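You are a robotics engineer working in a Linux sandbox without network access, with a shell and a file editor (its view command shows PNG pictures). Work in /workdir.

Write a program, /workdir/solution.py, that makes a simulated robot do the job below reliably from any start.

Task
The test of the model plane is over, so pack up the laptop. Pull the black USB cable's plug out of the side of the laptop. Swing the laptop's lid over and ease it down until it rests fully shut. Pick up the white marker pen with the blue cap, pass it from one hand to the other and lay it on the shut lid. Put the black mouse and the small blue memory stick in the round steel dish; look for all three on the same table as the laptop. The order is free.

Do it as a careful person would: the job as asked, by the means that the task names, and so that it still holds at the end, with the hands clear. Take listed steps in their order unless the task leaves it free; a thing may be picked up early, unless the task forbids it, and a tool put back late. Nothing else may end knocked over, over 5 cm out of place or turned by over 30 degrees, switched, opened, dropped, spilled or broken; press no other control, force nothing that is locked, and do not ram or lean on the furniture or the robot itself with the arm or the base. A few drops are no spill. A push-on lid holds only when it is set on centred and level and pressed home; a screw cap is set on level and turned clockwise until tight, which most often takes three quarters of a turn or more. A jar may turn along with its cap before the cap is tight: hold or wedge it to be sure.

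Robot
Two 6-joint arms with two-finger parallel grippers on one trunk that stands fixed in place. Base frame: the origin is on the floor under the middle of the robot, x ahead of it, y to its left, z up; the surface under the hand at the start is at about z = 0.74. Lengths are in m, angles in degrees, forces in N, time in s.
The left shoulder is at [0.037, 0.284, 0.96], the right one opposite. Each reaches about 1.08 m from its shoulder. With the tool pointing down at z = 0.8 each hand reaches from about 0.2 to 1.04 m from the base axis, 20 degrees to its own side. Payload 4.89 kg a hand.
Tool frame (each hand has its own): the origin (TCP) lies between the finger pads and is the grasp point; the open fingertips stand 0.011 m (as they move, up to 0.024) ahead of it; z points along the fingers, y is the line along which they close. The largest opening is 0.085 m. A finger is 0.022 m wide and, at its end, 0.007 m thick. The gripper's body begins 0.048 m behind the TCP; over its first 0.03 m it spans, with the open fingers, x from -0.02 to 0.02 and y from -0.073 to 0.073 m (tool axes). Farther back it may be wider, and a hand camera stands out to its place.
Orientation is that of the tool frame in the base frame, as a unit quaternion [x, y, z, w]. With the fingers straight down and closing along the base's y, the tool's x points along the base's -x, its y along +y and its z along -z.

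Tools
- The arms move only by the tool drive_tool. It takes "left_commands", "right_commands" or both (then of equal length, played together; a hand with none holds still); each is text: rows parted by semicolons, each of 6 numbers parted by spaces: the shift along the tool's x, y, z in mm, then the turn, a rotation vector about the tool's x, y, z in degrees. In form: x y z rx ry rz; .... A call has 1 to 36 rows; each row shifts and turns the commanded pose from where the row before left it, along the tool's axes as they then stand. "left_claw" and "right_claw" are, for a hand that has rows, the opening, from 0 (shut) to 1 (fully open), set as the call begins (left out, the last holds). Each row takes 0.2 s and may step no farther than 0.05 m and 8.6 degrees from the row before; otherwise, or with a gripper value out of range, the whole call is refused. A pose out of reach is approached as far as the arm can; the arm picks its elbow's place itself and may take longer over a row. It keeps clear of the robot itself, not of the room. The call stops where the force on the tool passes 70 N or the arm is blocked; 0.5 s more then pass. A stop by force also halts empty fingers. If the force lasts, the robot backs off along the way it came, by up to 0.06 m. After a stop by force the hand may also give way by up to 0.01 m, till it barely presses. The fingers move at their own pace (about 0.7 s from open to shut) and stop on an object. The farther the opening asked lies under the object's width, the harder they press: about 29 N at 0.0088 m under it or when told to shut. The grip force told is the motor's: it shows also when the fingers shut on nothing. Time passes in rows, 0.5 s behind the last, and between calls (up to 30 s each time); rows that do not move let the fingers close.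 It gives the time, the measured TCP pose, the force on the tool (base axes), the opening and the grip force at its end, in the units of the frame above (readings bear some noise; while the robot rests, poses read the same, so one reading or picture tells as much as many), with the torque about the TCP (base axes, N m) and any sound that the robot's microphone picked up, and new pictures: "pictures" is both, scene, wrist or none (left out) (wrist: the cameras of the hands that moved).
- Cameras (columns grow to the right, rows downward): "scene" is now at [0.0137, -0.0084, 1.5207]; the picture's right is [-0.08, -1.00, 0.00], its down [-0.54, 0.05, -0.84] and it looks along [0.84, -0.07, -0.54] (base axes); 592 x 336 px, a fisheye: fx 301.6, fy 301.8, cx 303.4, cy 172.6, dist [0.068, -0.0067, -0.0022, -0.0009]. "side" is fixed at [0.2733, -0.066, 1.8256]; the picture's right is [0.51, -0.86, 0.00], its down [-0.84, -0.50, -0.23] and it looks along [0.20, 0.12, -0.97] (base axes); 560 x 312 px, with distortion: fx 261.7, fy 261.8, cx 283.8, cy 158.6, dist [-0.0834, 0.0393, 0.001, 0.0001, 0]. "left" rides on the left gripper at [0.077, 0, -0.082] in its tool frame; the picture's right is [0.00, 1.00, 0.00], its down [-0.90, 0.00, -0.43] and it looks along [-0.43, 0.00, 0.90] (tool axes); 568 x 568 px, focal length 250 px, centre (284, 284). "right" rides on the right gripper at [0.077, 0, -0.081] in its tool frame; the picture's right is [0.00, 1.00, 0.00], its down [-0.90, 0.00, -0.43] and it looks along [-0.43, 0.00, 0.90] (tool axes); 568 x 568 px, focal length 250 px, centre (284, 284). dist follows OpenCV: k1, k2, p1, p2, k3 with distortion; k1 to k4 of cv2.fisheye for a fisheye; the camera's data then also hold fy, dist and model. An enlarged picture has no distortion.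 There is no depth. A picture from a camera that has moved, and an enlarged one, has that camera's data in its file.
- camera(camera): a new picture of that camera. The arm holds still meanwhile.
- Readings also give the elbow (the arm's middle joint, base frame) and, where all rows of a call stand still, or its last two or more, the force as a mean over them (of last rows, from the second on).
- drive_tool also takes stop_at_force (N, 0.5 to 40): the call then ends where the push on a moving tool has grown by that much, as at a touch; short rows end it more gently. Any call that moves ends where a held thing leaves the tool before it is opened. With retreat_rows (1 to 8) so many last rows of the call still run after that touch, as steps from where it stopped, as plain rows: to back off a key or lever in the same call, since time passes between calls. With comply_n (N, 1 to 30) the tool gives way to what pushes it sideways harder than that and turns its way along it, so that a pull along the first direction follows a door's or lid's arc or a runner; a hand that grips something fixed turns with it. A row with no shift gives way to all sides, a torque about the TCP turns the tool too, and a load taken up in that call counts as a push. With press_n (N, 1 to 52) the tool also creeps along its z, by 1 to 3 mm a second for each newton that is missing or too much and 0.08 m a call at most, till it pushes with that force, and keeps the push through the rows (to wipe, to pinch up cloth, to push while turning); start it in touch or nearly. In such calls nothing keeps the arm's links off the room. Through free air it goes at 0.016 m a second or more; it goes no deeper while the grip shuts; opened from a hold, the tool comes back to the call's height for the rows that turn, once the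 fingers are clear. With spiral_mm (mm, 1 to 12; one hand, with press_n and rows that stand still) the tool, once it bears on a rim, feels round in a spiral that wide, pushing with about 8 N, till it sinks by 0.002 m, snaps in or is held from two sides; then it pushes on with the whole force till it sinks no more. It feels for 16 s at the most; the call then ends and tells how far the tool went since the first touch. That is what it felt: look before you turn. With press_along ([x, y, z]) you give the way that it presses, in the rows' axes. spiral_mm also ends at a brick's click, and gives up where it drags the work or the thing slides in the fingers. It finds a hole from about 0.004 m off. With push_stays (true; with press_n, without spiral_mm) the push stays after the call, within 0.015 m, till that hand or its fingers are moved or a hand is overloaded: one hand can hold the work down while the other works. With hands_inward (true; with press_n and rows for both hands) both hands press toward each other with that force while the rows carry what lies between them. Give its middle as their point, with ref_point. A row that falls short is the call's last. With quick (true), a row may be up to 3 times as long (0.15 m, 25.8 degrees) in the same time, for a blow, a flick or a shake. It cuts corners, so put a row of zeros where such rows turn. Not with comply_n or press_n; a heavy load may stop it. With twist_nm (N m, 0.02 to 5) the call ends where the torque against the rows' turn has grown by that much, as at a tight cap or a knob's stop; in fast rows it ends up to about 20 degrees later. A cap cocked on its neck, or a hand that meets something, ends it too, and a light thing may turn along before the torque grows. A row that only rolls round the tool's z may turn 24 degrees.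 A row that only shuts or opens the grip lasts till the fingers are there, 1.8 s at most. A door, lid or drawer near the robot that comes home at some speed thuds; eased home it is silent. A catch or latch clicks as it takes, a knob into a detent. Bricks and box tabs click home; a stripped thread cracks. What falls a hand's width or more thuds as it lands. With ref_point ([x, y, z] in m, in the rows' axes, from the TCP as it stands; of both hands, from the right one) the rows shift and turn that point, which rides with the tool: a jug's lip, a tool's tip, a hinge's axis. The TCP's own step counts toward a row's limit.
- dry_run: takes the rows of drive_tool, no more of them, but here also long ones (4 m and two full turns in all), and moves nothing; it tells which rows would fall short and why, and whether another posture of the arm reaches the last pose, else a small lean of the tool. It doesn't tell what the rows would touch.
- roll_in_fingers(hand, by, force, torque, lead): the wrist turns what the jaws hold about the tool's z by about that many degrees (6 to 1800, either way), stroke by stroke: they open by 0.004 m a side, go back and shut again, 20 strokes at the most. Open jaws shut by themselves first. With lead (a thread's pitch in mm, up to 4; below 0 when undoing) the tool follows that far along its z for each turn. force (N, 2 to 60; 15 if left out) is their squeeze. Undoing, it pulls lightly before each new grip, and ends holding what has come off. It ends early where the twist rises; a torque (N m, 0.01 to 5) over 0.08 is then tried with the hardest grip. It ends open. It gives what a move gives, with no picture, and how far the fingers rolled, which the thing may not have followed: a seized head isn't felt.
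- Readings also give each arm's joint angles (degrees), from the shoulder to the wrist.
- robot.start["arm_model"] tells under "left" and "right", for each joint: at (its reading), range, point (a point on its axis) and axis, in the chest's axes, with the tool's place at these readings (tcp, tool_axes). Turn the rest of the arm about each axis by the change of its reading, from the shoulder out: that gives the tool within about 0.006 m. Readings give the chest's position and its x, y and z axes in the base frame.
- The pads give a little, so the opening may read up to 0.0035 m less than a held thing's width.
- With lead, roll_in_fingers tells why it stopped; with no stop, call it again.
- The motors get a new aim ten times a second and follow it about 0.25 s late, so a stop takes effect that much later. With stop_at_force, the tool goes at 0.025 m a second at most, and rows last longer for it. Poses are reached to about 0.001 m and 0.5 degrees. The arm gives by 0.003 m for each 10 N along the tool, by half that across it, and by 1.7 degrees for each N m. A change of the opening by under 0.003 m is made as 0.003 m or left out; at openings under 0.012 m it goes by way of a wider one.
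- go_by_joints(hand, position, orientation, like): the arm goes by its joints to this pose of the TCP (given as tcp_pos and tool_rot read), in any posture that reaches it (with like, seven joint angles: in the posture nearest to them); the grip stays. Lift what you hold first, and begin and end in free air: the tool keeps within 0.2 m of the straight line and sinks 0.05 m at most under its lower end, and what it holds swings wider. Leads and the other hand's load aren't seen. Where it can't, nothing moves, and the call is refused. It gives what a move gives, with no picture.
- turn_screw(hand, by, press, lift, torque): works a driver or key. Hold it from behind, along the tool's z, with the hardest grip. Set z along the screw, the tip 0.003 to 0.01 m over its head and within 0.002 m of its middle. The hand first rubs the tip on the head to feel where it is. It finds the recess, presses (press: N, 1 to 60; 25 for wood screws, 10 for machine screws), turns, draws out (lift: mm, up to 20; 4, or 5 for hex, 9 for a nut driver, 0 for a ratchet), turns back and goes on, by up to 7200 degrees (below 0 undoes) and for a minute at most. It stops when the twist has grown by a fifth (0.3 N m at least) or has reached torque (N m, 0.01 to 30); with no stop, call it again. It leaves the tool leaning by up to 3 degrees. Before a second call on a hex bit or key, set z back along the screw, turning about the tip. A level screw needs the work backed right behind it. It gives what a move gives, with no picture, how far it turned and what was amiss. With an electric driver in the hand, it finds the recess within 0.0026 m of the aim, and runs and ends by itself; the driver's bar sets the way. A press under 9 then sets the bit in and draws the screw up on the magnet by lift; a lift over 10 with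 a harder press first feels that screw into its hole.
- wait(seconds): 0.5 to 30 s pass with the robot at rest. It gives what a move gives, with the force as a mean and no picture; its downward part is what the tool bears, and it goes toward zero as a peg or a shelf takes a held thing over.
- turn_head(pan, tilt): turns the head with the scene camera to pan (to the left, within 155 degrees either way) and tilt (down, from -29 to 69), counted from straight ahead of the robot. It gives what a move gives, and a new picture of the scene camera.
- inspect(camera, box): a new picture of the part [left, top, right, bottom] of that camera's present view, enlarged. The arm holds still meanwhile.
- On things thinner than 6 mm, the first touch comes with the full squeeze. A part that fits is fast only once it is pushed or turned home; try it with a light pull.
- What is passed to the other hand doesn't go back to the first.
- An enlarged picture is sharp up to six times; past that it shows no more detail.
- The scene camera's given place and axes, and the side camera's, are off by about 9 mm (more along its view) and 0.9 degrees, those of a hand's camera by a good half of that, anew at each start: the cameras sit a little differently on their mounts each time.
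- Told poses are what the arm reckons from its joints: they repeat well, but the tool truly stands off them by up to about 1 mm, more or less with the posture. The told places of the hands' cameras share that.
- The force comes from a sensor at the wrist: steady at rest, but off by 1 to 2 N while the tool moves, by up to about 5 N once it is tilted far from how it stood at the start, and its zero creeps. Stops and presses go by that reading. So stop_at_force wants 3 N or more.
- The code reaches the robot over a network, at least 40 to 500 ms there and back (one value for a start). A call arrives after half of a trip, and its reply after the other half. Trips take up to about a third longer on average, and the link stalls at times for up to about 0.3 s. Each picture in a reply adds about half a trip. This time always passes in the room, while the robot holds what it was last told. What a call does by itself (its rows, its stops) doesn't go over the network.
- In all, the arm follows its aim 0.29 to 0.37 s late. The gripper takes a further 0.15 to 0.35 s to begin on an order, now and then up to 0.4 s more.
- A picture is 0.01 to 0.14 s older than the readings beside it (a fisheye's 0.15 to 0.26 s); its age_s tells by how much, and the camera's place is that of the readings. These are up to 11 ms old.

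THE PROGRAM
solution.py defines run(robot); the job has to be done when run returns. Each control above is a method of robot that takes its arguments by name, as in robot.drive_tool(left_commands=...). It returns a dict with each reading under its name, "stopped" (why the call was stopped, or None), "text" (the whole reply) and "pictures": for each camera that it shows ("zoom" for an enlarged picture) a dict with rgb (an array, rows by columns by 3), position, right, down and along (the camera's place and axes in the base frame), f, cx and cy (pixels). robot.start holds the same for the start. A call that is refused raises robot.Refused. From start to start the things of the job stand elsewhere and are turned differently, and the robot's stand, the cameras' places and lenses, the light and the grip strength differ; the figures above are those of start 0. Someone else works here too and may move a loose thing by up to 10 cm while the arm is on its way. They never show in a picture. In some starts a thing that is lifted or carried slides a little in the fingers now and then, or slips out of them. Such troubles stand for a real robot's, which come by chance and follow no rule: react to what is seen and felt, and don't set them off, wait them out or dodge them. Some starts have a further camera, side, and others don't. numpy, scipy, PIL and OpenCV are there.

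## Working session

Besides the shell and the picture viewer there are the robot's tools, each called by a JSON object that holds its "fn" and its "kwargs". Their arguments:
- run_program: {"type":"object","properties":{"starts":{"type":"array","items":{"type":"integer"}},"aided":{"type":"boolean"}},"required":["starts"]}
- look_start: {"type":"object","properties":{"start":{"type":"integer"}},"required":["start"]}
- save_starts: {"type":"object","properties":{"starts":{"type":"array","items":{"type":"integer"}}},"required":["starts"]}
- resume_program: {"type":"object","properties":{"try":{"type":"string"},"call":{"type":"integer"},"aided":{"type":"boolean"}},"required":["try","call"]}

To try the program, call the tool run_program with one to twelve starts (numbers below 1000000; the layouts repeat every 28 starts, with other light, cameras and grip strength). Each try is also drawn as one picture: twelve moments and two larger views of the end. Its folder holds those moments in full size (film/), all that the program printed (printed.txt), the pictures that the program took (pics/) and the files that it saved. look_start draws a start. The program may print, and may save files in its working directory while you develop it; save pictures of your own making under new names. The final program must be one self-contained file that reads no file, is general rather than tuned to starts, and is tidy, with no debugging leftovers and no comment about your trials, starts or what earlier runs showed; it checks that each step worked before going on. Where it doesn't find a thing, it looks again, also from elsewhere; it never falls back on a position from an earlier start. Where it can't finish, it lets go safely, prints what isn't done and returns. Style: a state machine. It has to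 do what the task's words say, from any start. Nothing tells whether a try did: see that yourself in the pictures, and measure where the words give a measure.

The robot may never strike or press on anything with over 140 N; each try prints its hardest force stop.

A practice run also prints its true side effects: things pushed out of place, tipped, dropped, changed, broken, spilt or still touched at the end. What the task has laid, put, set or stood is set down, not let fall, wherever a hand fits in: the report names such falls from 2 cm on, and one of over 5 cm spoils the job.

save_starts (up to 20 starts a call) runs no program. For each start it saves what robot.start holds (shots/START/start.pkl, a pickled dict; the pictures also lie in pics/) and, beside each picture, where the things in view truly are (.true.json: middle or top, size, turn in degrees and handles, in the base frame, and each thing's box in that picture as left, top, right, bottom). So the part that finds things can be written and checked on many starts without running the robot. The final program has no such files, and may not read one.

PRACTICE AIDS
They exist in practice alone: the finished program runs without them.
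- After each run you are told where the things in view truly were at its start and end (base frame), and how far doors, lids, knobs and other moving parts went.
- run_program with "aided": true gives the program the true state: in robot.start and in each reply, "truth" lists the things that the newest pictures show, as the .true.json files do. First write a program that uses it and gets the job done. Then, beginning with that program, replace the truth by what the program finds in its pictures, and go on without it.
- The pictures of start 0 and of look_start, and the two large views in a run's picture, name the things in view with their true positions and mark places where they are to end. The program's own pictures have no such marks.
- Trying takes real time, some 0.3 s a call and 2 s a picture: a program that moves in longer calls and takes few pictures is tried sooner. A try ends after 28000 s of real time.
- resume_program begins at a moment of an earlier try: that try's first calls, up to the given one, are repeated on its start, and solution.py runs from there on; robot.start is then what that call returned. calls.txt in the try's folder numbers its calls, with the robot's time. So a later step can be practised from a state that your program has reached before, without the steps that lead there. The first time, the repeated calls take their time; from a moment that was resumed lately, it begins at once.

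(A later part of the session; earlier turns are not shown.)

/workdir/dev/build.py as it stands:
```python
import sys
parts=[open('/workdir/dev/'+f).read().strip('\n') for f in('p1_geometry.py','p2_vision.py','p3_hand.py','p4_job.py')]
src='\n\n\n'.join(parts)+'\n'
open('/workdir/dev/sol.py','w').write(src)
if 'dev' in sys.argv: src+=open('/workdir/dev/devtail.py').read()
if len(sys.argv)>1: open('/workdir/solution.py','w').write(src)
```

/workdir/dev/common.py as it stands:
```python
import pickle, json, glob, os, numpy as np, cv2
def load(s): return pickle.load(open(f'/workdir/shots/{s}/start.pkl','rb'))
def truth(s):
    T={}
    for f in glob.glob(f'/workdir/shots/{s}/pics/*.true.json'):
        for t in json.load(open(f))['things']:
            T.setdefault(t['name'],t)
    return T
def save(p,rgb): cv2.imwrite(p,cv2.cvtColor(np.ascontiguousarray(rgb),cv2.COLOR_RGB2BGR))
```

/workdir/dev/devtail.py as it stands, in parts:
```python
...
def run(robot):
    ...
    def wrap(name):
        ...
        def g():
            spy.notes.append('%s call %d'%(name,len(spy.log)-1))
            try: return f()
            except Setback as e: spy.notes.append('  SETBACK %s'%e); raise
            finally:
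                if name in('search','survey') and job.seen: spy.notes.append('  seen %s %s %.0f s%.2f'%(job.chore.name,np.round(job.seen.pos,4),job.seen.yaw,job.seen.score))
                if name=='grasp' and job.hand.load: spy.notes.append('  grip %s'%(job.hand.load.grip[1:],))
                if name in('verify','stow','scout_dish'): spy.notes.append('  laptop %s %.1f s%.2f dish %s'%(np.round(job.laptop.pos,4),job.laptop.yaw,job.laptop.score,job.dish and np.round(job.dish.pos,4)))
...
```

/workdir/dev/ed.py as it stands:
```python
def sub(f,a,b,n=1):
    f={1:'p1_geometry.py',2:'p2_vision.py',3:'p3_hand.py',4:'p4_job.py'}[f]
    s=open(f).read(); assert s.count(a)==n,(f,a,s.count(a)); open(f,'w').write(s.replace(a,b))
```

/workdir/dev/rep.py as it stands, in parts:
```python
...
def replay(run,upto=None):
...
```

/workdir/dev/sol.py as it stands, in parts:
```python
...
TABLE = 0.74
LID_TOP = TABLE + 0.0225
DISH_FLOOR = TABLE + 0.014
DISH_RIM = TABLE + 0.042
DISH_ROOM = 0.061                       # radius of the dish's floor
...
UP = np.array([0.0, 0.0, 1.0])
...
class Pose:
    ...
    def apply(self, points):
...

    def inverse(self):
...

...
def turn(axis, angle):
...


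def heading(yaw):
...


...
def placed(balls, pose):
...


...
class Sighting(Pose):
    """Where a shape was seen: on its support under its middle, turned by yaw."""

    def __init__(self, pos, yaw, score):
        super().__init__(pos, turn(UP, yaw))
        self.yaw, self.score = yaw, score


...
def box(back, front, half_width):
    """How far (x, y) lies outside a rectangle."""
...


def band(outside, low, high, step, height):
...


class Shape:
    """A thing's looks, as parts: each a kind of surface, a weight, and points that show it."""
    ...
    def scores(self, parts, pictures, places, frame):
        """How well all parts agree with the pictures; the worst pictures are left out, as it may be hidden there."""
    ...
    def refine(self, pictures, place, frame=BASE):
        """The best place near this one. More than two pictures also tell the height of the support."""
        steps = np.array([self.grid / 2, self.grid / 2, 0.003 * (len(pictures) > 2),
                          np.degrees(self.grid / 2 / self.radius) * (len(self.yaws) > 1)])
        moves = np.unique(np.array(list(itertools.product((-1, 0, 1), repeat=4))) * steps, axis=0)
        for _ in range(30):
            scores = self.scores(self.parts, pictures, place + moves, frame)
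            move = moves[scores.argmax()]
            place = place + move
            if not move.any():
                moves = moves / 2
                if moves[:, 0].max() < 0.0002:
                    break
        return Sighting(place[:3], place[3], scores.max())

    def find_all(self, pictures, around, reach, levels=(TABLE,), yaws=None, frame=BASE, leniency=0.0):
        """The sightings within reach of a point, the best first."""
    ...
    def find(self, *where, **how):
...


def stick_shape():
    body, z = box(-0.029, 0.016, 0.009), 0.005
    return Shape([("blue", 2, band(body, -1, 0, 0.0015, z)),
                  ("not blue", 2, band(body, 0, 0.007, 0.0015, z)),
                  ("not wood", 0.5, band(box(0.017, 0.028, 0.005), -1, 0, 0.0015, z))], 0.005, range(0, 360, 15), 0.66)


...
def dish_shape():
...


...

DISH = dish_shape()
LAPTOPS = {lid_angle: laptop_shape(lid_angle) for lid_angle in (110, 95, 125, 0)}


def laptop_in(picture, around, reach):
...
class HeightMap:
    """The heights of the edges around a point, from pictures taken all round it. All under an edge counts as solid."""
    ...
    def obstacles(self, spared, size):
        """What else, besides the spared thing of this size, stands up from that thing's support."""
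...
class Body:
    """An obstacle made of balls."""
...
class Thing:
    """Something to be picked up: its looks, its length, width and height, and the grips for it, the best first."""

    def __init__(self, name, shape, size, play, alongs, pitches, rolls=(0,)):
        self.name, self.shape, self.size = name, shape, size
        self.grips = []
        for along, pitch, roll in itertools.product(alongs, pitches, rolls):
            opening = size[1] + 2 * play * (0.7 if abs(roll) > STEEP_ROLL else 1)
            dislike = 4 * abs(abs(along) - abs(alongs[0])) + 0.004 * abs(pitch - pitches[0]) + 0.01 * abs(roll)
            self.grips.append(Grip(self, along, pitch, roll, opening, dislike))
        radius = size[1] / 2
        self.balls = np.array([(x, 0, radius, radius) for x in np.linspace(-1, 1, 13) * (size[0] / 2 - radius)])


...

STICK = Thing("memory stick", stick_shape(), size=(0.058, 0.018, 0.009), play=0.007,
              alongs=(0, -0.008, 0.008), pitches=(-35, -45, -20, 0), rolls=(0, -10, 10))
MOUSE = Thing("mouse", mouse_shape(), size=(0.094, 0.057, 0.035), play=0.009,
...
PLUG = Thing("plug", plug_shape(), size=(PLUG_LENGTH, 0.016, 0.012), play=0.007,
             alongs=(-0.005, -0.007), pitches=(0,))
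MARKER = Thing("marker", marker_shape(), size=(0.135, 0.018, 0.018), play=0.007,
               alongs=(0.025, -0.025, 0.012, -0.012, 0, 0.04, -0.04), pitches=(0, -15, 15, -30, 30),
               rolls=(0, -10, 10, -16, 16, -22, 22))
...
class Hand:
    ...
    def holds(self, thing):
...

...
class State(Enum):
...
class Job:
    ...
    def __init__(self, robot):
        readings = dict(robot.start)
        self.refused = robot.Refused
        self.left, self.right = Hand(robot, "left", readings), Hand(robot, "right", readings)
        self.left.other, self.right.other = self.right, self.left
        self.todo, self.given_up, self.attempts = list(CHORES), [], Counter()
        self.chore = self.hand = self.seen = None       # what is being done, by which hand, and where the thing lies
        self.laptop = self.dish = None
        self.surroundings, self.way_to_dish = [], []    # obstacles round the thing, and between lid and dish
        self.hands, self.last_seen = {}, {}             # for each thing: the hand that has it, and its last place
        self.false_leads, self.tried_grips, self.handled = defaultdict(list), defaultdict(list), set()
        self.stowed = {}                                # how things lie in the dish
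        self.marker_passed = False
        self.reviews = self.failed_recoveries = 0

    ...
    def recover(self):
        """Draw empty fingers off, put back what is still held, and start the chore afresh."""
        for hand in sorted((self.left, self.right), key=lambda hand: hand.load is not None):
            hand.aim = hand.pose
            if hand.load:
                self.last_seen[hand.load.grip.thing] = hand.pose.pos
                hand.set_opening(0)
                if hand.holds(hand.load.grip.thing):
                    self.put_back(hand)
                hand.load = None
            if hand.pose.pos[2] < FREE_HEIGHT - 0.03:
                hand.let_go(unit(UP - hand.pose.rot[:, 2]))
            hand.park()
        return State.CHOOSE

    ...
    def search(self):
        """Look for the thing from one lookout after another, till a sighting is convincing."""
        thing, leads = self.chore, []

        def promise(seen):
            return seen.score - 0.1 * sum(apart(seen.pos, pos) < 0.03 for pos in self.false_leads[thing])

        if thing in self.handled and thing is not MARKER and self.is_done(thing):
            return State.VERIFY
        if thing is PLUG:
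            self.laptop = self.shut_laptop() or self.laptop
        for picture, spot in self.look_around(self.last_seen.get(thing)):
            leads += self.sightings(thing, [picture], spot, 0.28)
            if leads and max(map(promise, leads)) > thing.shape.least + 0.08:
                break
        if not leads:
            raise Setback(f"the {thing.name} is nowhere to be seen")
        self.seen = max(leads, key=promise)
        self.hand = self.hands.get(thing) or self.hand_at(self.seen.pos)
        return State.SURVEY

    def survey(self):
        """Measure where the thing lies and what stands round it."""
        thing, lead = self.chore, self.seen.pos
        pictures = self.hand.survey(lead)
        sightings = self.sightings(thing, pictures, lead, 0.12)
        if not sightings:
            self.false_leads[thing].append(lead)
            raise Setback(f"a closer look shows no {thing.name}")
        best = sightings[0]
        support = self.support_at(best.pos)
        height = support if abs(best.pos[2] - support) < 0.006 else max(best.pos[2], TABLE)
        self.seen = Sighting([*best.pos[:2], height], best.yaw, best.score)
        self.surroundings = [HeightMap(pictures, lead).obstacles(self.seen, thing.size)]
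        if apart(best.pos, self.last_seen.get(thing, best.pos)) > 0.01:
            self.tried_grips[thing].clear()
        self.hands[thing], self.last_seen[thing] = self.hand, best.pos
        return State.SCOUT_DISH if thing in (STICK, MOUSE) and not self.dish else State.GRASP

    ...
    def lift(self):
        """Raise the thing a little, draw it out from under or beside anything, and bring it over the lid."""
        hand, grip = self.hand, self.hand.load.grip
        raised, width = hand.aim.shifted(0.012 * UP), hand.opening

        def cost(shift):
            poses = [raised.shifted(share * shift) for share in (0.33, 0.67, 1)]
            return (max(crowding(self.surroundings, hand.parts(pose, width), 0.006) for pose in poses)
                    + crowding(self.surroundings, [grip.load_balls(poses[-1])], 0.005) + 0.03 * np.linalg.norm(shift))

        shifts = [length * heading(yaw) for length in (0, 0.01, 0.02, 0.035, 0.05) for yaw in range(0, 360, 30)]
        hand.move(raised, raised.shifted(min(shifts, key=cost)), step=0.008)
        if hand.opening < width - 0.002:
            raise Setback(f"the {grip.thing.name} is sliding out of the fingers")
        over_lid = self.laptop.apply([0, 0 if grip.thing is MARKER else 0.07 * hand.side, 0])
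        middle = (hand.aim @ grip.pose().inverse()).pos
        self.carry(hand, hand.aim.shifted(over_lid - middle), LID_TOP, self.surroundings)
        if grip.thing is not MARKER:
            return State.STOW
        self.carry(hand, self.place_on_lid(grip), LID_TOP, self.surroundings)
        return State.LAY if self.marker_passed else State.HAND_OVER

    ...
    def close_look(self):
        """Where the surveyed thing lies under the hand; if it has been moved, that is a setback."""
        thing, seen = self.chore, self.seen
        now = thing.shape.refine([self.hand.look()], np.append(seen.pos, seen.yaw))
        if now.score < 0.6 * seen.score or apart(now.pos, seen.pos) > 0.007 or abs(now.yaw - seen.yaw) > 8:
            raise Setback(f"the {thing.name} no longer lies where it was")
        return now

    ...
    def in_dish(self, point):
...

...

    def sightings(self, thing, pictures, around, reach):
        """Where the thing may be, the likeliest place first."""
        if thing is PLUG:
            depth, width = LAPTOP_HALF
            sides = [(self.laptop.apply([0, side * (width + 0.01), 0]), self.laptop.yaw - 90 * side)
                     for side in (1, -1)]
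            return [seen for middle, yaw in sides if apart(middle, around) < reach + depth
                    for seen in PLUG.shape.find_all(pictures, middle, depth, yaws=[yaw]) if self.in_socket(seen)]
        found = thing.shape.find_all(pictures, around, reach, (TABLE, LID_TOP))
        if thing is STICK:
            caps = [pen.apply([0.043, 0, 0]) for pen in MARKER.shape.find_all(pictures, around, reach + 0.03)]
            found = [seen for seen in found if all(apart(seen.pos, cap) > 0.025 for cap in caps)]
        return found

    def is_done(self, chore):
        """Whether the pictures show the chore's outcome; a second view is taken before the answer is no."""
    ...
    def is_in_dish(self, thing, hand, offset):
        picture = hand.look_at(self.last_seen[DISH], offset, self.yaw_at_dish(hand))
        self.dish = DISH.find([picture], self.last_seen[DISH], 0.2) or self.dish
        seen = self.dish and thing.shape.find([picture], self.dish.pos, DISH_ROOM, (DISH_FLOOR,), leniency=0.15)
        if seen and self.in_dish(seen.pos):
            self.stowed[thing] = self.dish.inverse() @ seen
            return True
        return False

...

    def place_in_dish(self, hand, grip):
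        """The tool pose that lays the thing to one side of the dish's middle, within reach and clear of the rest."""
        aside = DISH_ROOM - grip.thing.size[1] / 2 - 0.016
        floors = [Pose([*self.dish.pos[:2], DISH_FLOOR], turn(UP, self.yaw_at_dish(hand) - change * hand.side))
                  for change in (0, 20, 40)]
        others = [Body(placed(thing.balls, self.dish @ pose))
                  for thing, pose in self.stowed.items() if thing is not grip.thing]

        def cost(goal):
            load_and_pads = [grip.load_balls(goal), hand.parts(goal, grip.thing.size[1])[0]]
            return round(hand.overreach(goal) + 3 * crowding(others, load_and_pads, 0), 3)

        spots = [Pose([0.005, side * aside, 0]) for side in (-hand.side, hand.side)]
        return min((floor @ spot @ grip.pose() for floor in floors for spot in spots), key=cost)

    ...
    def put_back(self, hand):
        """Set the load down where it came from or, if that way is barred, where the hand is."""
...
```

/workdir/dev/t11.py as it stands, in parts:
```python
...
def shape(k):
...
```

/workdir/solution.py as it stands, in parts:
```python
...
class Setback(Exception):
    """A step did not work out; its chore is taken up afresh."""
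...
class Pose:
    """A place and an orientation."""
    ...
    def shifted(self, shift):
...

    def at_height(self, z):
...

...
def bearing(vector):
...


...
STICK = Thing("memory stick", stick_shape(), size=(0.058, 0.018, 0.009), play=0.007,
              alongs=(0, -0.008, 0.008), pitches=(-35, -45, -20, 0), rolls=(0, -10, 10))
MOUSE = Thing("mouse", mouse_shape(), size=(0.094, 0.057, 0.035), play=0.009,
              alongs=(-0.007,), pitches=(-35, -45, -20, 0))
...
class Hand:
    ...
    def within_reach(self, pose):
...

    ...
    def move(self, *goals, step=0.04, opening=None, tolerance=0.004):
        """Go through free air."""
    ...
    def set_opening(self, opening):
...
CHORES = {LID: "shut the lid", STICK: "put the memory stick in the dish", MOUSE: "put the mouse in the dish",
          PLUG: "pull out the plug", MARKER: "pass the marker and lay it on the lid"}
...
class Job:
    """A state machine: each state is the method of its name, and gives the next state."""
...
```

```bash
cd /workdir/dev && mkdir -p bak023 && cp p*.py bak023/ && cat > e1.py <<'E'
from ed import sub
# shapes on their side
sub(2,'''    """Where a shape was seen: on its support under its middle, turned by yaw."""

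    def __init__(self, pos, yaw, score):
        super().__init__(pos, turn(UP, yaw))
        self.yaw, self.score = yaw, score
''','''    """Where a shape was seen: on its support under its middle, turned by yaw."""

    def __init__(self, shape, pos, yaw, score):
        super().__init__(pos, turn(UP, yaw))
        self.shape, self.yaw, self.score = shape, yaw, score
''')
sub(2,"return Sighting(place[:3], place[3], scores.max())","return Sighting(self, place[:3], place[3], scores.max())")
sub(2,'''def stick_shape():
    body, z = box(-0.029, 0.016, 0.009), 0.005
    return Shape([("blue", 2, band(body, -1, 0, 0.0015, z)),
                  ("not blue", 2, band(body, 0, 0.007, 0.0015, z)),
                  ("not wood", 0.5, band(box(0.017, 0.028, 0.005), -1, 0, 0.0015, z))], 0.005, range(0, 360, 15), 0.66)
''','''def stick_shape(half_width, z):
    body, metal = box(-0.029, 0.016, half_width), box(0.017, 0.028, half_width - 0.004)
    return Shape([("blue", 2, band(body, -1, 0, 0.0015, z)),
                  ("not blue", 2, band(body, 0, 0.007, 0.0015, z)),
                  ("not wood", 0.5, band(metal, -1, 0, 0.0015, z))], 0.005, range(0, 360, 15), 0.66)
''')
sub(3,'''    def __init__(self, name, shape, size, play, alongs, pitches, rolls=(0,)):
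        self.name, self.shape, self.size = name, shape, size
''','''    def __init__(self, name, shape, size, play, alongs, pitches, rolls=(0,), tipped=None):
        self.name, self.shape, self.tipped, self.size = name, shape, tipped, size
''')
sub(3,'''STICK = Thing("memory stick", stick_shape(), size=(0.058, 0.018, 0.009), play=0.007,
              alongs=(0, -0.008, 0.008), pitches=(-35, -45, -20, 0), rolls=(0, -10, 10))''',
'''STICK = Thing("memory stick", stick_shape(0.009, 0.005), size=(0.058, 0.018, 0.009), play=0.007,
              alongs=(0, -0.008, 0.008), pitches=(-35, -45, -20, 0), rolls=(0, -10, 10),
              tipped=stick_shape(0.006, 0.009))''')
sub(4,'''        self.seen = Sighting([*best.pos[:2], height], best.yaw, best.score)
        self.surroundings = [HeightMap(pictures, lead).obstacles(self.seen, thing.size)]
''','''        self.seen = Sighting(best.shape, [*best.pos[:2], height], best.yaw, best.score)
        if self.in_dish(best.pos):
            self.surroundings = [Body(placed(DISH_WALL, self.dish)), *self.in_dish_beside(thing)]
        else:
            self.surroundings = [HeightMap(pictures, lead).obstacles(self.seen, thing.size)]
''')
sub(4,"now = thing.shape.refine(","now = seen.shape.refine(")
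sub(4,'''        found = thing.shape.find_all(pictures, around, reach, (TABLE, LID_TOP))
''','''        found = self.find_any_way_up(thing, pictures, around, reach, (TABLE, LID_TOP))
''')
sub(4,'''    def sightings(self, thing, pictures, around, reach):
''','''    def find_any_way_up(self, thing, *where, **how):
        """A thing that has been handled may have come to lie on its side."""
        shapes = [thing.shape, thing.tipped] if thing.tipped and thing in self.handled else [thing.shape]
        found = [seen for shape in shapes for seen in shape.find_all(*where, **how)]
        return sorted(found, key=lambda seen: -seen.score)

    def sightings(self, thing, pictures, around, reach):
''')
sub(4,'''        seen = self.dish and thing.shape.find([picture], self.dish.pos, DISH_ROOM, (DISH_FLOOR,), leniency=0.15)
        if seen and self.in_dish(seen.pos):
            self.stowed[thing] = self.dish.inverse() @ seen
            return True
''','''        found = self.dish and self.find_any_way_up(
            thing, [picture], self.dish.pos, DISH_ROOM, (DISH_FLOOR,), leniency=0.15)
        if found and self.in_dish(found[0].pos):
            self.stowed[thing] = self.dish.inverse() @ found[0]
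            return True
''')
sub(4,'''        others = [Body(placed(thing.balls, self.dish @ pose))
                  for thing, pose in self.stowed.items() if thing is not grip.thing]
''','''        others = self.in_dish_beside(grip.thing)
''')
sub(4,'''    def place_in_dish(self, hand, grip):
''','''    def in_dish_beside(self, thing):
        return [Body(placed(other.balls, self.dish @ lie)) for other, lie in self.stowed.items() if other is not thing]

    def place_in_dish(self, hand, grip):
''')
sub(2,'''DISH = dish_shape()
''','''DISH = dish_shape()
DISH_WALL = np.array([(*(radius * heading(yaw) + height * UP), 0.003) for yaw in range(0, 360, 4) for radius, height in
                      np.linspace((DISH_ROOM + 0.003, DISH_FLOOR - TABLE), (0.076, DISH_RIM - TABLE), 8)])
''')
sub(4,'''        self.stowed = {}                                # how things lie in the dish
''','''        self.stowed = {}                                # how things lie in the dish
        self.fallen = None                              # what has just slipped out of a hand
''')
sub(4,'''                if hand.holds(hand.load.grip.thing):
                    self.put_back(hand)
                hand.load = None
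''','''                if hand.holds(hand.load.grip.thing):
                    self.put_back(hand)
                else:
                    self.fallen = hand.load.grip.thing
                hand.load = None
''')
sub(4,'''        if thing in self.handled and thing is not MARKER and self.is_done(thing):
            return State.VERIFY
''','''        fallen, self.fallen = self.fallen, None
        if thing in self.handled and thing is not MARKER and self.is_done(thing):
            if thing is not fallen or thing is PLUG:
                return State.VERIFY
            self.seen = self.dish @ self.stowed[thing]      # it fell in: take it up again and set it down properly
            return State.SURVEY
''')
sub(4,'''        over_lid = self.laptop.apply(''','''        if self.in_dish(self.seen.pos):
            return State.STOW
        over_lid = self.laptop.apply(''')
E
python3 e1.py && python3 build.py && cat > t36.py <<'E'
from rep import *
job,pics=replay(sys.argv[1],73+1)
import sol
for hw in (0.005,0.006,0.007):
  sh=stick_shape(hw,0.009)
  for k in (73,):
    print(hw,k,[(s.pos.round(3),round(s.yaw),round(s.score,2)) for s in sh.find_all([pics[k]],job.dish.pos,0.1,(DISH_FLOOR,),leniency=0.3)][:3])
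E
python3 t36.py 023_start228
```

```text
STOW: the memory stick slipped out of the right hand
0.005 73 [(array([ 0.949, -0.039,  0.754]), 265, np.float64(0.9)), (array([ 0.95 , -0.027,  0.754]), 85, np.float64(0.89)), (array([ 0.95 , -0.027,  0.754]), 84, np.float64(0.89))]
0.006 73 [(array([ 0.95 , -0.027,  0.754]), 85, np.float64(0.79)), (array([ 0.949, -0.027,  0.754]), 85, np.float64(0.79)), (array([ 0.949, -0.027,  0.754]), 85, np.float64(0.79))]
0.007 73 [(array([ 0.949, -0.027,  0.754]), 85, np.float64(0.72)), (array([ 0.95 , -0.027,  0.754]), 85, np.float64(0.72)), (array([ 0.95 , -0.027,  0.754]), 85, np.float64(0.72))]
```

```bash
cd /workdir/dev && python3 - <<'E'
from ed import sub
sub(3,"stick_shape(0.006, 0.009)","stick_shape(0.005, 0.009)")
E
cat > droptail.py <<'E'


# ---- dev only: drops made on purpose
_init=Job.__init__
def _drop_init(job,robot):
    for c in (PLUG,MARKER): CHORES.pop(c,None)
    _init(job,robot)
    rng=np.random.default_rng(int(1e4*abs(sum(robot.start['right_tcp_pos'])))+int(robot.start['pictures']['left']['rgb'].sum())%1000)
    plan={th:(1 if rng.random()<0.5 else rng.uniform(0.25,0.85), rng.choice([0,1,-1,1,-1])*(55 if th is STICK else 25)) for th in(STICK,MOUSE)}
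    orig=job.carry
    def carry(hand,goal,floor,obstacles):
        th=hand.load.grip.thing
        if floor==DISH_RIM and th in plan:
            f,roll=plan.pop(th)
            way=hand.way(hand.aim.at_height(goal.pos[2]),goal,0.01); at=way[min(int(f*len(way)),len(way)-1)]
            if f==1: at=at.shifted([-rng.uniform(0,0.04),rng.uniform(0,0.025),0])
            orig(hand,at,floor,obstacles); load=hand.load
            if roll:
                frame=hand.aim@load.grip.pose().inverse()
                hand.move(hand.aim.shifted(0.025*UP)); hand.move(hand.within_reach((frame@Pose(rot=turn([1,0,0],roll))@load.grip.pose()).shifted(0.025*UP)),tolerance=0.03)
            hand.set_opening(hand.opening+0.02); hand.set_opening(0)
            raise Setback('TEST drop of %s at %.2f roll %d'%(th.name,f,roll))
        orig(hand,goal,floor,obstacles)
    job.carry=carry
Job.__init__=_drop_init
E
sed -i "s#^if len(sys.argv)>1#if 'drop' in sys.argv: src+=open('/workdir/dev/droptail.py').read()\nif len(sys.argv)>1#" build.py
python3 - <<'E'
import re
s=open('/workdir/dev/devtail.py').read()
s=s.replace("""if name in('search','survey') and job.seen: spy.notes.append('  seen %s %s %.0f s%.2f'%(job.chore.name,np.round(job.seen.pos,4),job.seen.yaw,job.seen.score))""",
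"""if name in('search','survey') and job.seen: spy.notes.append('  seen %s %s %.0f s%.2f %s'%(job.chore.name,np.round(job.seen.pos,4),bearing(job.seen.rot[:,0]),getattr(job.seen,'score',0),'TIPPED'*(getattr(job.seen,'shape',0) is job.chore.tipped)))""")
open('/workdir/dev/devtail.py','w').write(s)
E
python3 build.py dev drop && python3 -c "import ast;ast.parse(open('/workdir/solution.py').read())"
```

```text
(no output)
```

{"fn": "run_program", "kwargs": {"starts": [212,213,214,215,217,218,219]}}

```text
start 212: the program ran to its end; ended at 397 s after 200 calls; force stops 0; side effects: none; picture: runs/024_start212/film.png
truly, at the start (base frame, m): large data plug middle [0.513, -0.067, 0.748], turned 0.0 degrees; laptop lid middle [0.587, 0.103, 0.859], turned to 108.0 degrees (shut 0.0, open 130.0); marker pen middle [0.374, 0.302, 0.749], turned 176.0 degrees; laptop middle [0.445, 0.103, 0.747], turned 90.0 degrees; wireless mouse middle [0.386, -0.191, 0.758], turned 69.0 degrees; dish top [0.86, -0.065, 0.754], turned 90.0 degrees; usb stick middle [0.35, -0.29, 0.744], turned 90.0 degrees; steel parts dish middle [0.86, -0.065, 0.761], turned 90.0 degrees; small data plug middle [0.562, -0.229, 0.754], turned -159.0 degrees; servo power plug middle [0.552, -0.128, 0.748], turned -93.0 degrees; usb data cable middle [0.495, -0.166, 0.746]; servo power cable middle [0.471, -0.172, 0.746]; cross servo horn middle [0.549, -0.182, 0.742], turned 130.0 degrees; right mouse button middle [0.404, -0.172, 0.764], slid to -0.0 (shut 0.0, open 0.001); cross servo horn middle [0.52, -0.208, 0.742], turned 112.0 degrees; white jumper wire middle [0.497, -0.15, 0.741]
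truly, at the end (base frame, m): large data plug middle [0.513, -0.067, 0.748], turned 0.0 degrees; laptop lid middle [0.445, 0.103, 0.76], turned to -0.0 degrees (shut 0.0, open 130.0); marker pen middle [0.374, 0.302, 0.749], turned 176.0 degrees; laptop middle [0.445, 0.103, 0.747], turned 90.0 degrees; wireless mouse middle [0.849, -0.053, 0.772], turned -139.0 degrees; dish top [0.86, -0.065, 0.754], turned 90.0 degrees; usb stick middle [0.882, -0.094, 0.763], turned 40.0 degrees; steel parts dish middle [0.86, -0.065, 0.761], turned 90.0 degrees; soldering station plug middle [0.372, 0.4, 0.818], turned 90.0 degrees; rudder middle [0.665, -0.541, 0.834], turned to 0.0 degrees (shut 0.0, open 30.0); soldering iron middle [0.565, 0.52, 0.785], turned -180.0 degrees; hot glue gun cord middle [0.444, 0.634, 0.748]; left elevator middle [0.583, -0.571, 0.76], turned to -0.0 degrees (shut 0.0, open 30.0); soldering iron stand middle [0.54, 0.52, 0.77], turned 90.0 degrees; soldering station middle [0.535, 0.4, 0.786], turned 90.0 degrees; left aileron middle [0.457, -0.415, 0.768], turned to -0.0 degrees (shut 0.0, open 30.0)
truly, parts that move: laptop lid turns from 0 (shut) to 130 (open) degrees: 108 at the start, -0 to 108 on the way, -0 at the end; right mouse button slides from 0 (shut) to 1 (open) mm: -0 at the start, -0 to -0 on the way, -0 at the end; rudder turns from 0 (shut) to 30 (open) degrees: 0 at the start, 0 to 0 on the way, 0 at the end; left elevator turns from 0 (shut) to 30 (open) degrees: -0 at the start, -0 to -0 on the way, -0 at the end; left aileron turns from 0 (shut) to 30 (open) degrees: -0 at the start, -0 to -0 on the way, -0 at the end; two key slides from 0 (shut) to 1 (open) mm: -0 at the start, -0 to -0 on the way, -0 at the end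; one key slides from 0 (shut) to 1 (open) mm: -0 at the start, -0 to -0 on the way, -0 at the end; three key slides from 0 (shut) to 1 (open) mm: -0 at the start, -0 to -0 on the way, -0 at the end
STOW: TEST drop of memory stick at 0.76 roll 55
STOW: TEST drop of mouse at 0.34 roll 25
The laptop is packed up.

start 213: the program ran to its end; ended at 782 s after 350 calls; force stops 0; side effects: mouse was dropped, not set down; usb stick was dropped, not set down; wireless mouse was let fall 8 cm into its place; usb stick was let fall 6 cm into its place; picture: runs/024_start213/film.png
truly, at the start (base frame, m): large data plug middle [0.663, -0.067, 0.748], turned 0.0 degrees; laptop lid middle [0.737, 0.103, 0.859], turned to 108.0 degrees (shut 0.0, open 130.0); marker pen middle [0.57, 0.3, 0.749], turned -180.0 degrees; laptop middle [0.595, 0.103, 0.747], turned 90.0 degrees; wireless mouse middle [0.536, -0.191, 0.758], turned 69.0 degrees; dish top [1.025, -0.052, 0.754], turned -179.0 degrees; usb stick middle [0.5, -0.29, 0.744], turned 90.0 degrees; steel parts dish middle [1.025, -0.052, 0.761], turned -179.0 degrees; soldering station plug middle [0.522, 0.4, 0.818], turned 90.0 degrees; soldering station middle [0.685, 0.4, 0.786], turned 90.0 degrees; ctrl key middle [0.585, 0.235, 0.756], slid to -0.0 (shut 0.0, open 0.001); shift key middle [0.606, 0.225, 0.756], slid to -0.0 (shut 0.0, open 0.001); fn key middle [0.585, 0.215, 0.756], slid to -0.0 (shut 0.0, open 0.001); caps key middle [0.625, 0.23, 0.756], slid to -0.0 (shut 0.0, open 0.001); left mouse button middle [0.535, -0.165, 0.764], slid to -0.0 (shut 0.0, open 0.001); right mouse button middle [0.554, -0.172, 0.764], slid to -0.0 (shut 0.0, open 0.001)
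truly, at the end (base frame, m): large data plug middle [0.663, -0.067, 0.748], turned 0.0 degrees; laptop lid middle [0.595, 0.103, 0.76], turned to -0.0 degrees (shut 0.0, open 130.0); marker pen middle [0.57, 0.3, 0.749], turned -180.0 degrees; laptop middle [0.595, 0.103, 0.747], turned 90.0 degrees; wireless mouse middle [0.743, -0.032, 0.758], turned -98.0 degrees; dish top [1.025, -0.052, 0.754], turned -179.0 degrees; usb stick middle [1.0, -0.082, 0.758], turned -34.0 degrees; steel parts dish middle [1.025, -0.052, 0.761], turned -179.0 degrees; long cross-head screwdriver middle [0.499, -0.433, 0.748], turned 98.0 degrees; short flat screwdriver middle [0.512, -0.441, 0.747], turned 98.0 degrees; short cross-head screwdriver middle [0.522, -0.435, 0.747], turned 98.0 degrees; hot glue gun cord middle [0.594, 0.634, 0.748]; narrow flat screwdriver middle [0.532, -0.426, 0.748], turned 98.0 degrees; wide flat screwdriver middle [0.544, -0.424, 0.748], turned 98.0 degrees; screwdriver case middle [0.519, -0.424, 0.747], turned 98.0 degrees; left aileron middle [0.607, -0.415, 0.768], turned to -0.0 degrees (shut 0.0, open 30.0)
truly, parts that move: laptop lid turns from 0 (shut) to 130 (open) degrees: 108 at the start, -0 to 108 on the way, -0 at the end; ctrl key slides from 0 (shut) to 1 (open) mm: -0 at the start, -0 to -0 on the way, -0 at the end; shift key slides from 0 (shut) to 1 (open) mm: -0 at the start, -0 to -0 on the way, -0 at the end; fn key slides from 0 (shut) to 1 (open) mm: -0 at the start, -0 to -0 on the way, -0 at the end; caps key slides from 0 (shut) to 1 (open) mm: -0 at the start, -0 to -0 on the way, -0 at the end; left mouse button slides from 0 (shut) to 1 (open) mm: -0 at the start, -0 to -0 on the way, -0 at the end; right mouse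 button slides from 0 (shut) to 1 (open) mm: -0 at the start, -0 to -0 on the way, -0 at the end; tab key slides from 0 (shut) to 1 (open) mm: -0 at the start, -0 to -0 on the way, -0 at the end
STOW: TEST drop of memory stick at 1.00 roll -55
RECOVER: the right hand fell short of its goal
RECOVER: the right hand fell short of its goal
RECOVER: the right hand fell short of its goal
RECOVER: the right hand fell short of its goal
SURVEY: the right hand fell short of its goal
STOW: TEST drop of mouse at 0.27 roll 25
GRASP: the right hand met something on its way in
GRASP: the right hand met something on its way in
GRASP: the right hand met something on its way in
GRASP: the right hand met something on its way in
GRASP: the right hand met something on its way in
GRASP: the right hand met something on its way in
Not done: put the mouse in the dish.

start 214: the program ran to its end; ended at 360 s after 179 calls; force stops 0; side effects: mouse was dropped, not set down; wireless mouse was let fall 7 cm into its place; picture: runs/024_start214/film.png
truly, at the start (base frame, m): large data plug middle [0.613, -0.067, 0.748], turned 0.0 degrees; laptop lid middle [0.687, 0.103, 0.859], turned to 108.0 degrees (shut 0.0, open 130.0); marker pen middle [0.475, 0.316, 0.749], turned 4.0 degrees; laptop middle [0.545, 0.103, 0.747], turned 90.0 degrees; wireless mouse middle [0.486, -0.191, 0.758], turned 69.0 degrees; dish top [1.005, -0.045, 0.754], turned 89.0 degrees; usb stick middle [0.45, -0.29, 0.744], turned 90.0 degrees; steel parts dish middle [1.005, -0.045, 0.761], turned 89.0 degrees; soldering station plug middle [0.472, 0.4, 0.818], turned 90.0 degrees; right mouse button middle [0.504, -0.172, 0.764], slid to -0.0 (shut 0.0, open 0.001); left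 mouse button middle [0.485, -0.165, 0.764], slid to -0.0 (shut 0.0, open 0.001); mouse wheel middle [0.496, -0.166, 0.761], turned to -0.0 degrees (shut 0.0, open 360.0); soldering station middle [0.635, 0.4, 0.786], turned 90.0 degrees; servo power cable middle [0.571, -0.172, 0.746]; usb data cable middle [0.595, -0.166, 0.746]
truly, at the end (base frame, m): large data plug middle [0.613, -0.067, 0.748], turned 0.0 degrees; laptop lid middle [0.545, 0.104, 0.76], turned to -0.0 degrees (shut 0.0, open 130.0); marker pen middle [0.475, 0.316, 0.749], turned 4.0 degrees; laptop middle [0.545, 0.104, 0.747], turned 90.0 degrees; wireless mouse middle [0.87, -0.03, 0.758], turned 47.0 degrees; dish top [1.005, -0.045, 0.754], turned 89.0 degrees; usb stick middle [0.986, -0.067, 0.758], turned 64.0 degrees; steel parts dish middle [1.005, -0.045, 0.761], turned 89.0 degrees; soldering station plug middle [0.472, 0.4, 0.818], turned 90.0 degrees; hot glue gun cord middle [0.544, 0.634, 0.748]; short flat screwdriver middle [0.462, -0.441, 0.747], turned 98.0 degrees; long cross-head screwdriver middle [0.449, -0.433, 0.748], turned 98.0 degrees; short cross-head screwdriver middle [0.472, -0.435, 0.747], turned 98.0 degrees; narrow flat screwdriver middle [0.482, -0.426, 0.748], turned 98.0 degrees; wide flat screwdriver middle [0.494, -0.424, 0.748], turned 98.0 degrees; left aileron middle [0.557, -0.415, 0.768], turned to -0.0 degrees (shut 0.0, open 30.0)
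truly, parts that move: laptop lid turns from 0 (shut) to 130 (open) degrees: 108 at the start, -0 to 108 on the way, -0 at the end; right mouse button slides from 0 (shut) to 1 (open) mm: -0 at the start, -0 to -0 on the way, -0 at the end; left mouse button slides from 0 (shut) to 1 (open) mm: -0 at the start, -0 to -0 on the way, -0 at the end; mouse wheel turns from 0 (shut) to 360 (open) degrees: -0 at the start, -0.3 to -0 on the way, -0.3 at the end; left aileron turns from 0 (shut) to 30 (open) degrees: -0 at the start, -0 to -0 on the way, -0 at the end; screwdriver case lid turns from 0 (shut) to 180 (open) degrees: 180 at the start, 180 to 180 on the way, 180 at the end; multimeter dial turns from -60 (shut) to 60 (open) degrees: -60 at the start, -60 to -60 on the way, -60 at the end; seven key slides from 0 (shut) to 1 (open) mm: -0 at the start, -0 to -0 on the way, -0 at the end
STOW: TEST drop of memory stick at 1.00 roll -55
RECOVER: the right hand fell short of its goal
RECOVER: the right hand fell short of its goal
RECOVER: the right hand fell short of its goal
RECOVER: the right hand fell short of its goal
SURVEY: the right hand fell short of its goal
STOW: TEST drop of mouse at 0.71 roll -25
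SEARCH: the right hand fell short of its goal
SEARCH: the right hand fell short of its goal
SEARCH: the right hand fell short of its goal
SEARCH: the right hand fell short of its goal
SEARCH: the right hand fell short of its goal
SEARCH: the right hand fell short of its goal
Not done: put the mouse in the dish.

start 215: the program ran to its end; ended at 696 s after 360 calls; force stops 0; side effects: mouse was dropped, not set down; usb stick was dropped, not set down; wireless mouse was let fall 9 cm into its place; usb stick was let fall 5 cm into its place; picture: runs/024_start215/film.png
truly, at the start (base frame, m): large data plug middle [0.533, -0.081, 0.748], turned -9.0 degrees; laptop lid middle [0.632, 0.076, 0.859], turned to 108.1 degrees (shut 0.0, open 130.0); marker pen middle [0.52, 0.3, 0.749], turned -180.0 degrees; laptop middle [0.492, 0.098, 0.747], turned 81.0 degrees; wireless mouse middle [0.486, -0.191, 0.758], turned 69.0 degrees; dish top [0.96, -0.065, 0.754], turned 90.0 degrees; usb stick middle [0.45, -0.29, 0.744], turned 90.0 degrees; steel parts dish middle [0.96, -0.065, 0.761], turned 90.0 degrees; soldering station plug middle [0.472, 0.4, 0.818], turned 90.0 degrees; soldering station middle [0.635, 0.4, 0.786], turned 90.0 degrees; caps key middle [0.541, 0.218, 0.756], slid to -0.0 (shut 0.0, open 0.001); tab key middle [0.561, 0.218, 0.756], slid to -0.0 (shut 0.0, open 0.001); ctrl key middle [0.503, 0.23, 0.756], slid to -0.0 (shut 0.0, open 0.001); esc key middle [0.58, 0.22, 0.756], slid to -0.0 (shut 0.0, open 0.001); shift key middle [0.522, 0.216, 0.756], slid to -0.0 (shut 0.0, open 0.001); one key middle [0.577, 0.201, 0.756], slid to -0.0 (shut 0.0, open 0.001)
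truly, at the end (base frame, m): large data plug middle [0.533, -0.081, 0.748], turned -9.0 degrees; laptop lid middle [0.492, 0.098, 0.76], turned to -0.0 degrees (shut 0.0, open 130.0); marker pen middle [0.52, 0.3, 0.749], turned -180.0 degrees; laptop middle [0.492, 0.098, 0.747], turned 81.0 degrees; wireless mouse middle [0.624, -0.015, 0.758], turned 76.0 degrees; dish top [0.96, -0.065, 0.754], turned 90.0 degrees; usb stick middle [0.971, -0.093, 0.758], turned 6.0 degrees; steel parts dish middle [0.96, -0.065, 0.761], turned 90.0 degrees; soldering station plug middle [0.472, 0.4, 0.818], turned 90.0 degrees; hot glue gun cord middle [0.544, 0.634, 0.748]; short flat screwdriver middle [0.462, -0.441, 0.747], turned 98.0 degrees; long cross-head screwdriver middle [0.449, -0.433, 0.748], turned 98.0 degrees; short cross-head screwdriver middle [0.472, -0.435, 0.747], turned 98.0 degrees; narrow flat screwdriver middle [0.482, -0.426, 0.748], turned 98.0 degrees; wide flat screwdriver middle [0.494, -0.424, 0.748], turned 98.0 degrees; left aileron middle [0.557, -0.415, 0.768], turned to -0.0 degrees (shut 0.0, open 30.0)
truly, parts that move: laptop lid turns from 0 (shut) to 130 (open) degrees: 108.1 at the start, -0 to 108.1 on the way, -0 at the end; caps key slides from 0 (shut) to 1 (open) mm: -0 at the start, -0 to -0 on the way, -0 at the end; tab key slides from 0 (shut) to 1 (open) mm: -0 at the start, -0 to -0 on the way, -0 at the end; ctrl key slides from 0 (shut) to 1 (open) mm: -0 at the start, -0 to -0 on the way, -0 at the end; esc key slides from 0 (shut) to 1 (open) mm: -0 at the start, -0 to -0 on the way, -0 at the end; shift key slides from 0 (shut) to 1 (open) mm: -0 at the start, -0 to -0 on the way, -0 at the end; one key slides from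 0 (shut) to 1 (open) mm: -0 at the start, -0 to -0 on the way, -0 at the end; left aileron turns from 0 (shut) to 30 (open) degrees: -0 at the start, -0 to -0 on the way, -0 at the end
STOW: TEST drop of memory stick at 1.00 roll -55
RECOVER: the right hand fell short of its goal
RECOVER: the right hand fell short of its goal
RECOVER: the right hand fell short of its goal
RECOVER: the right hand fell short of its goal
GRASP: the right hand fell short of its goal
STOW: TEST drop of mouse at 0.29 roll 25
GRASP: the right hand met something on its way in
GRASP: the right hand met something on its way in
GRASP: the right hand met something on its way in
GRASP: the right hand met something on its way in
GRASP: the right hand met something on its way in
GRASP: the right hand met something on its way in
Not done: put the mouse in the dish.

start 217: the program ran to its end; ended at 155 s after 89 calls; force stops 0; side effects: usb stick was dropped, not set down; usb stick was let fall 7 cm into its place; picture: runs/024_start217/film.png
truly, at the start (base frame, m): large data plug middle [0.572, -0.027, 0.749], turned -7.0 degrees; laptop lid middle [0.665, 0.134, 0.859], turned to 108.1 degrees (shut 0.0, open 130.0); marker pen middle [0.47, 0.35, 0.749], turned -180.0 degrees; laptop middle [0.524, 0.15, 0.747], turned 83.0 degrees; wireless mouse middle [0.436, -0.141, 0.758], turned 69.0 degrees; dish top [0.946, -0.009, 0.754], turned -74.0 degrees; usb stick middle [0.4, -0.24, 0.744], turned 90.0 degrees; steel parts dish middle [0.946, -0.009, 0.761], turned -74.0 degrees; soldering station middle [0.585, 0.45, 0.786], turned 90.0 degrees; soldering station plug middle [0.422, 0.45, 0.818], turned 90.0 degrees; esc key middle [0.607, 0.275, 0.756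], slid to -0.0 (shut 0.0, open 0.001); tab key middle [0.588, 0.273, 0.756], slid to -0.0 (shut 0.0, open 0.001); caps key middle [0.568, 0.272, 0.756], slid to -0.0 (shut 0.0, open 0.001); one key middle [0.605, 0.256, 0.756], slid to -0.0 (shut 0.0, open 0.001); shift key middle [0.549, 0.269, 0.756], slid to -0.0 (shut 0.0, open 0.001); letter q key middle [0.585, 0.249, 0.756], slid to -0.0 (shut 0.0, open 0.001)
truly, at the end (base frame, m): large data plug middle [0.572, -0.027, 0.748], turned -7.0 degrees; laptop lid middle [0.524, 0.15, 0.76], turned to -0.0 degrees (shut 0.0, open 130.0); marker pen middle [0.47, 0.35, 0.749], turned -180.0 degrees; laptop middle [0.524, 0.15, 0.747], turned 83.0 degrees; wireless mouse middle [0.436, -0.141, 0.758], turned 69.0 degrees; dish top [0.946, -0.009, 0.754], turned -74.0 degrees; usb stick middle [0.592, -0.065, 0.757], turned -19.0 degrees; steel parts dish middle [0.946, -0.009, 0.761], turned -74.0 degrees; back key middle [0.578, 0.022, 0.756], slid to -0.0 (shut 0.0, open 0.001); enter key middle [0.54, 0.028, 0.756], slid to -0.0 (shut 0.0, open 0.001); right shift key middle [0.522, 0.035, 0.756], slid to -0.0 (shut 0.0, open 0.001); servo power plug middle [0.602, -0.078, 0.748], turned -93.0 degrees; space key middle [0.515, 0.16, 0.756], slid to -0.0 (shut 0.0, open 0.001); white jumper pin middle [0.588, -0.095, 0.741], turned -27.0 degrees; blue jumper wire middle [0.547, -0.092, 0.741]; white jumper wire middle [0.547, -0.1, 0.741]
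truly, parts that move: laptop lid turns from 0 (shut) to 130 (open) degrees: 108.1 at the start, -0 to 108.1 on the way, -0 at the end; esc key slides from 0 (shut) to 1 (open) mm: -0 at the start, -0 to -0 on the way, -0 at the end; tab key slides from 0 (shut) to 1 (open) mm: -0 at the start, -0 to -0 on the way, -0 at the end; caps key slides from 0 (shut) to 1 (open) mm: -0 at the start, -0 to -0 on the way, -0 at the end; one key slides from 0 (shut) to 1 (open) mm: -0 at the start, -0 to -0 on the way, -0 at the end; shift key slides from 0 (shut) to 1 (open) mm: -0 at the start, -0 to -0 on the way, -0 at the end; letter q key slides from 0 (shut) to 1 (open) mm: -0 at the start, -0 to -0 on the way, -0 at the end; rudder turns from 0 (shut) to 30 (open) degrees: 0 at the start, 0 to 0 on the way, 0 at the end
STOW: TEST drop of memory stick at 0.27 roll -55
RECOVER: the right hand fell short of its goal
RECOVER: the right hand fell short of its goal
RECOVER: the right hand fell short of its goal
RECOVER: the right hand fell short of its goal
RECOVER: the right hand fell short of its goal
RECOVER: the right hand fell short of its goal
Not done: put the memory stick in the dish; put the mouse in the dish.

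start 218: the program ran to its end; ended at 759 s after 360 calls; force stops 0; side effects: none; picture: runs/024_start218/film.png
truly, at the start (base frame, m): large data plug middle [0.468, -0.078, 0.748], turned 1.0 degrees; laptop lid middle [0.538, 0.094, 0.859], turned to 108.1 degrees (shut 0.0, open 130.0); marker pen middle [0.42, 0.3, 0.749], turned -180.0 degrees; laptop middle [0.396, 0.091, 0.747], turned 91.0 degrees; wireless mouse middle [0.386, -0.191, 0.758], turned 69.0 degrees; dish top [0.917, -0.051, 0.754], turned 10.0 degrees; usb stick middle [0.35, -0.29, 0.744], turned 90.0 degrees; steel parts dish middle [0.917, -0.051, 0.761], turned 10.0 degrees; three key middle [0.462, 0.17, 0.756], slid to -0.0 (shut 0.0, open 0.001); two key middle [0.462, 0.188, 0.756], slid to -0.0 (shut 0.0, open 0.001); four key middle [0.463, 0.151, 0.756], slid to -0.0 (shut 0.0, open 0.001); one key middle [0.462, 0.207, 0.756], slid to -0.0 (shut 0.0, open 0.001); five key middle [0.463, 0.132, 0.756], slid to -0.0 (shut 0.0, open 0.001); esc key middle [0.461, 0.226, 0.756], slid to -0.0 (shut 0.0, open 0.001); letter w key middle [0.443, 0.179, 0.756], slid to -0.0 (shut 0.0, open 0.001); letter e key middle [0.444, 0.16, 0.756], slid to -0.0 (shut 0.0, open 0.001)
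truly, at the end (base frame, m): large data plug middle [0.468, -0.078, 0.748], turned 1.0 degrees; laptop lid middle [0.396, 0.091, 0.76], turned to -0.0 degrees (shut 0.0, open 130.0); marker pen middle [0.42, 0.3, 0.749], turned -180.0 degrees; laptop middle [0.396, 0.091, 0.747], turned 91.0 degrees; wireless mouse middle [0.903, -0.039, 0.772], turned -143.0 degrees; dish top [0.917, -0.051, 0.754], turned 10.0 degrees; usb stick middle [0.937, -0.082, 0.758], turned -142.0 degrees; steel parts dish middle [0.917, -0.051, 0.761], turned 10.0 degrees; hot glue gun plug middle [0.372, 0.65, 0.818], turned 90.0 degrees; soldering station plug middle [0.372, 0.4, 0.818], turned 90.0 degrees; rudder middle [0.665, -0.541, 0.834], turned to 0.0 degrees (shut 0.0, open 30.0); soldering iron middle [0.565, 0.52, 0.785], turned -180.0 degrees; hot glue gun cord middle [0.444, 0.634, 0.748]; left elevator middle [0.583, -0.571, 0.76], turned to -0.0 degrees (shut 0.0, open 30.0); soldering iron stand middle [0.54, 0.52, 0.77], turned 90.0 degrees; soldering station middle [0.535, 0.4, 0.786], turned 90.0 degrees
truly, parts that move: laptop lid turns from 0 (shut) to 130 (open) degrees: 108.1 at the start, -0 to 108.1 on the way, -0 at the end; three key slides from 0 (shut) to 1 (open) mm: -0 at the start, -0 to -0 on the way, -0 at the end; two key slides from 0 (shut) to 1 (open) mm: -0 at the start, -0 to -0 on the way, -0 at the end; four key slides from 0 (shut) to 1 (open) mm: -0 at the start, -0 to -0 on the way, -0 at the end; one key slides from 0 (shut) to 1 (open) mm: -0 at the start, -0 to -0 on the way, -0 at the end; five key slides from 0 (shut) to 1 (open) mm: -0 at the start, -0 to -0 on the way, -0 at the end; esc key slides from 0 (shut) to 1 (open) mm: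 -0 at the start, -0 to -0 on the way, -0 at the end; letter w key slides from 0 (shut) to 1 (open) mm: -0 at the start, -0 to -0 on the way, -0 at the end
STOW: TEST drop of memory stick at 0.84 roll -55
STOW: TEST drop of mouse at 0.38 roll 25
LIFT: the right hand fell short of its goal
LIFT: the right hand fell short of its goal
LIFT: the mouse slipped out of the right hand
LIFT: the mouse is sliding out of the fingers
The laptop is packed up.

start 219: the program ran to its end; ended at 375 s after 182 calls; force stops 0; side effects: mouse tipped; mouse was dropped, not set down; usb stick was dropped, not set down; wireless mouse was let fall 7 cm into its place; usb stick was let fall 6 cm into its place; picture: runs/024_start219/film.png
truly, at the start (base frame, m): large data plug middle [0.611, -0.063, 0.748], turned 10.0 degrees; laptop lid middle [0.654, 0.117, 0.859], turned to 108.1 degrees (shut 0.0, open 130.0); marker pen middle [0.477, 0.308, 0.749], turned 169.0 degrees; laptop middle [0.514, 0.093, 0.747], turned 100.0 degrees; wireless mouse middle [0.486, -0.191, 0.758], turned 69.0 degrees; dish top [0.96, -0.065, 0.754], turned 90.0 degrees; usb stick middle [0.45, -0.29, 0.744], turned 90.0 degrees; steel parts dish middle [0.96, -0.065, 0.761], turned 90.0 degrees; letter s key middle [0.53, 0.178, 0.756], slid to -0.0 (shut 0.0, open 0.001); letter a key middle [0.527, 0.196, 0.756], slid to -0.0 (shut 0.0, open 0.001); letter w key middle [0.548, 0.187, 0.756], slid to -0.0 (shut 0.0, open 0.001); letter z key middle [0.509, 0.184, 0.756], slid to -0.0 (shut 0.0, open 0.001); letter q key middle [0.544, 0.205, 0.756], slid to -0.0 (shut 0.0, open 0.001); letter x key middle [0.513, 0.165, 0.756], slid to -0.0 (shut 0.0, open 0.001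); letter d key middle [0.533, 0.159, 0.756], slid to -0.0 (shut 0.0, open 0.001); letter e key middle [0.551, 0.168, 0.756], slid to -0.0 (shut 0.0, open 0.001)
truly, at the end (base frame, m): large data plug middle [0.611, -0.063, 0.748], turned 10.0 degrees; laptop lid middle [0.514, 0.093, 0.76], turned to -0.0 degrees (shut 0.0, open 130.0); marker pen middle [0.477, 0.308, 0.749], turned 169.0 degrees; laptop middle [0.514, 0.093, 0.747], turned 100.0 degrees; wireless mouse middle [0.964, -0.081, 0.771], turned 8.0 degrees; dish top [0.961, -0.066, 0.754], turned 90.0 degrees; usb stick middle [0.988, -0.104, 0.758], turned 32.0 degrees; steel parts dish middle [0.961, -0.066, 0.761], turned 90.0 degrees; soldering station plug middle [0.472, 0.4, 0.818], turned 90.0 degrees; hot glue gun cord middle [0.544, 0.634, 0.748]; short flat screwdriver middle [0.462, -0.441, 0.747], turned 98.0 degrees; long cross-head screwdriver middle [0.449, -0.433, 0.748], turned 98.0 degrees; short cross-head screwdriver middle [0.472, -0.435, 0.747], turned 98.0 degrees; narrow flat screwdriver middle [0.482, -0.426, 0.748], turned 98.0 degrees; wide flat screwdriver middle [0.494, -0.424, 0.748], turned 98.0 degrees; left aileron middle [0.557, -0.415, 0.768], turned to -0.0 degrees (shut 0.0, open 30.0)
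truly, parts that move: laptop lid turns from 0 (shut) to 130 (open) degrees: 108.1 at the start, -0 to 108.1 on the way, -0 at the end; letter s key slides from 0 (shut) to 1 (open) mm: -0 at the start, -0 to -0 on the way, -0 at the end; letter a key slides from 0 (shut) to 1 (open) mm: -0 at the start, -0 to -0 on the way, -0 at the end; letter w key slides from 0 (shut) to 1 (open) mm: -0 at the start, -0 to -0 on the way, -0 at the end; letter z key slides from 0 (shut) to 1 (open) mm: -0 at the start, -0 to -0 on the way, -0 at the end; letter q key slides from 0 (shut) to 1 (open) mm: -0 at the start, -0 to -0 on the way, -0 at the end; letter x key slides from 0 (shut) to 1 (open) mm: -0 at the start, -0 to -0 on the way, -0 at the end; letter d key slides from 0 (shut) to 1 (open) mm: -0 at the start, -0 to -0 on the way, -0 at the end
STOW: TEST drop of memory stick at 1.00 roll 55
STOW: TEST drop of mouse at 1.00 roll 25
SURVEY: a closer look shows no mouse
The laptop is packed up.
```

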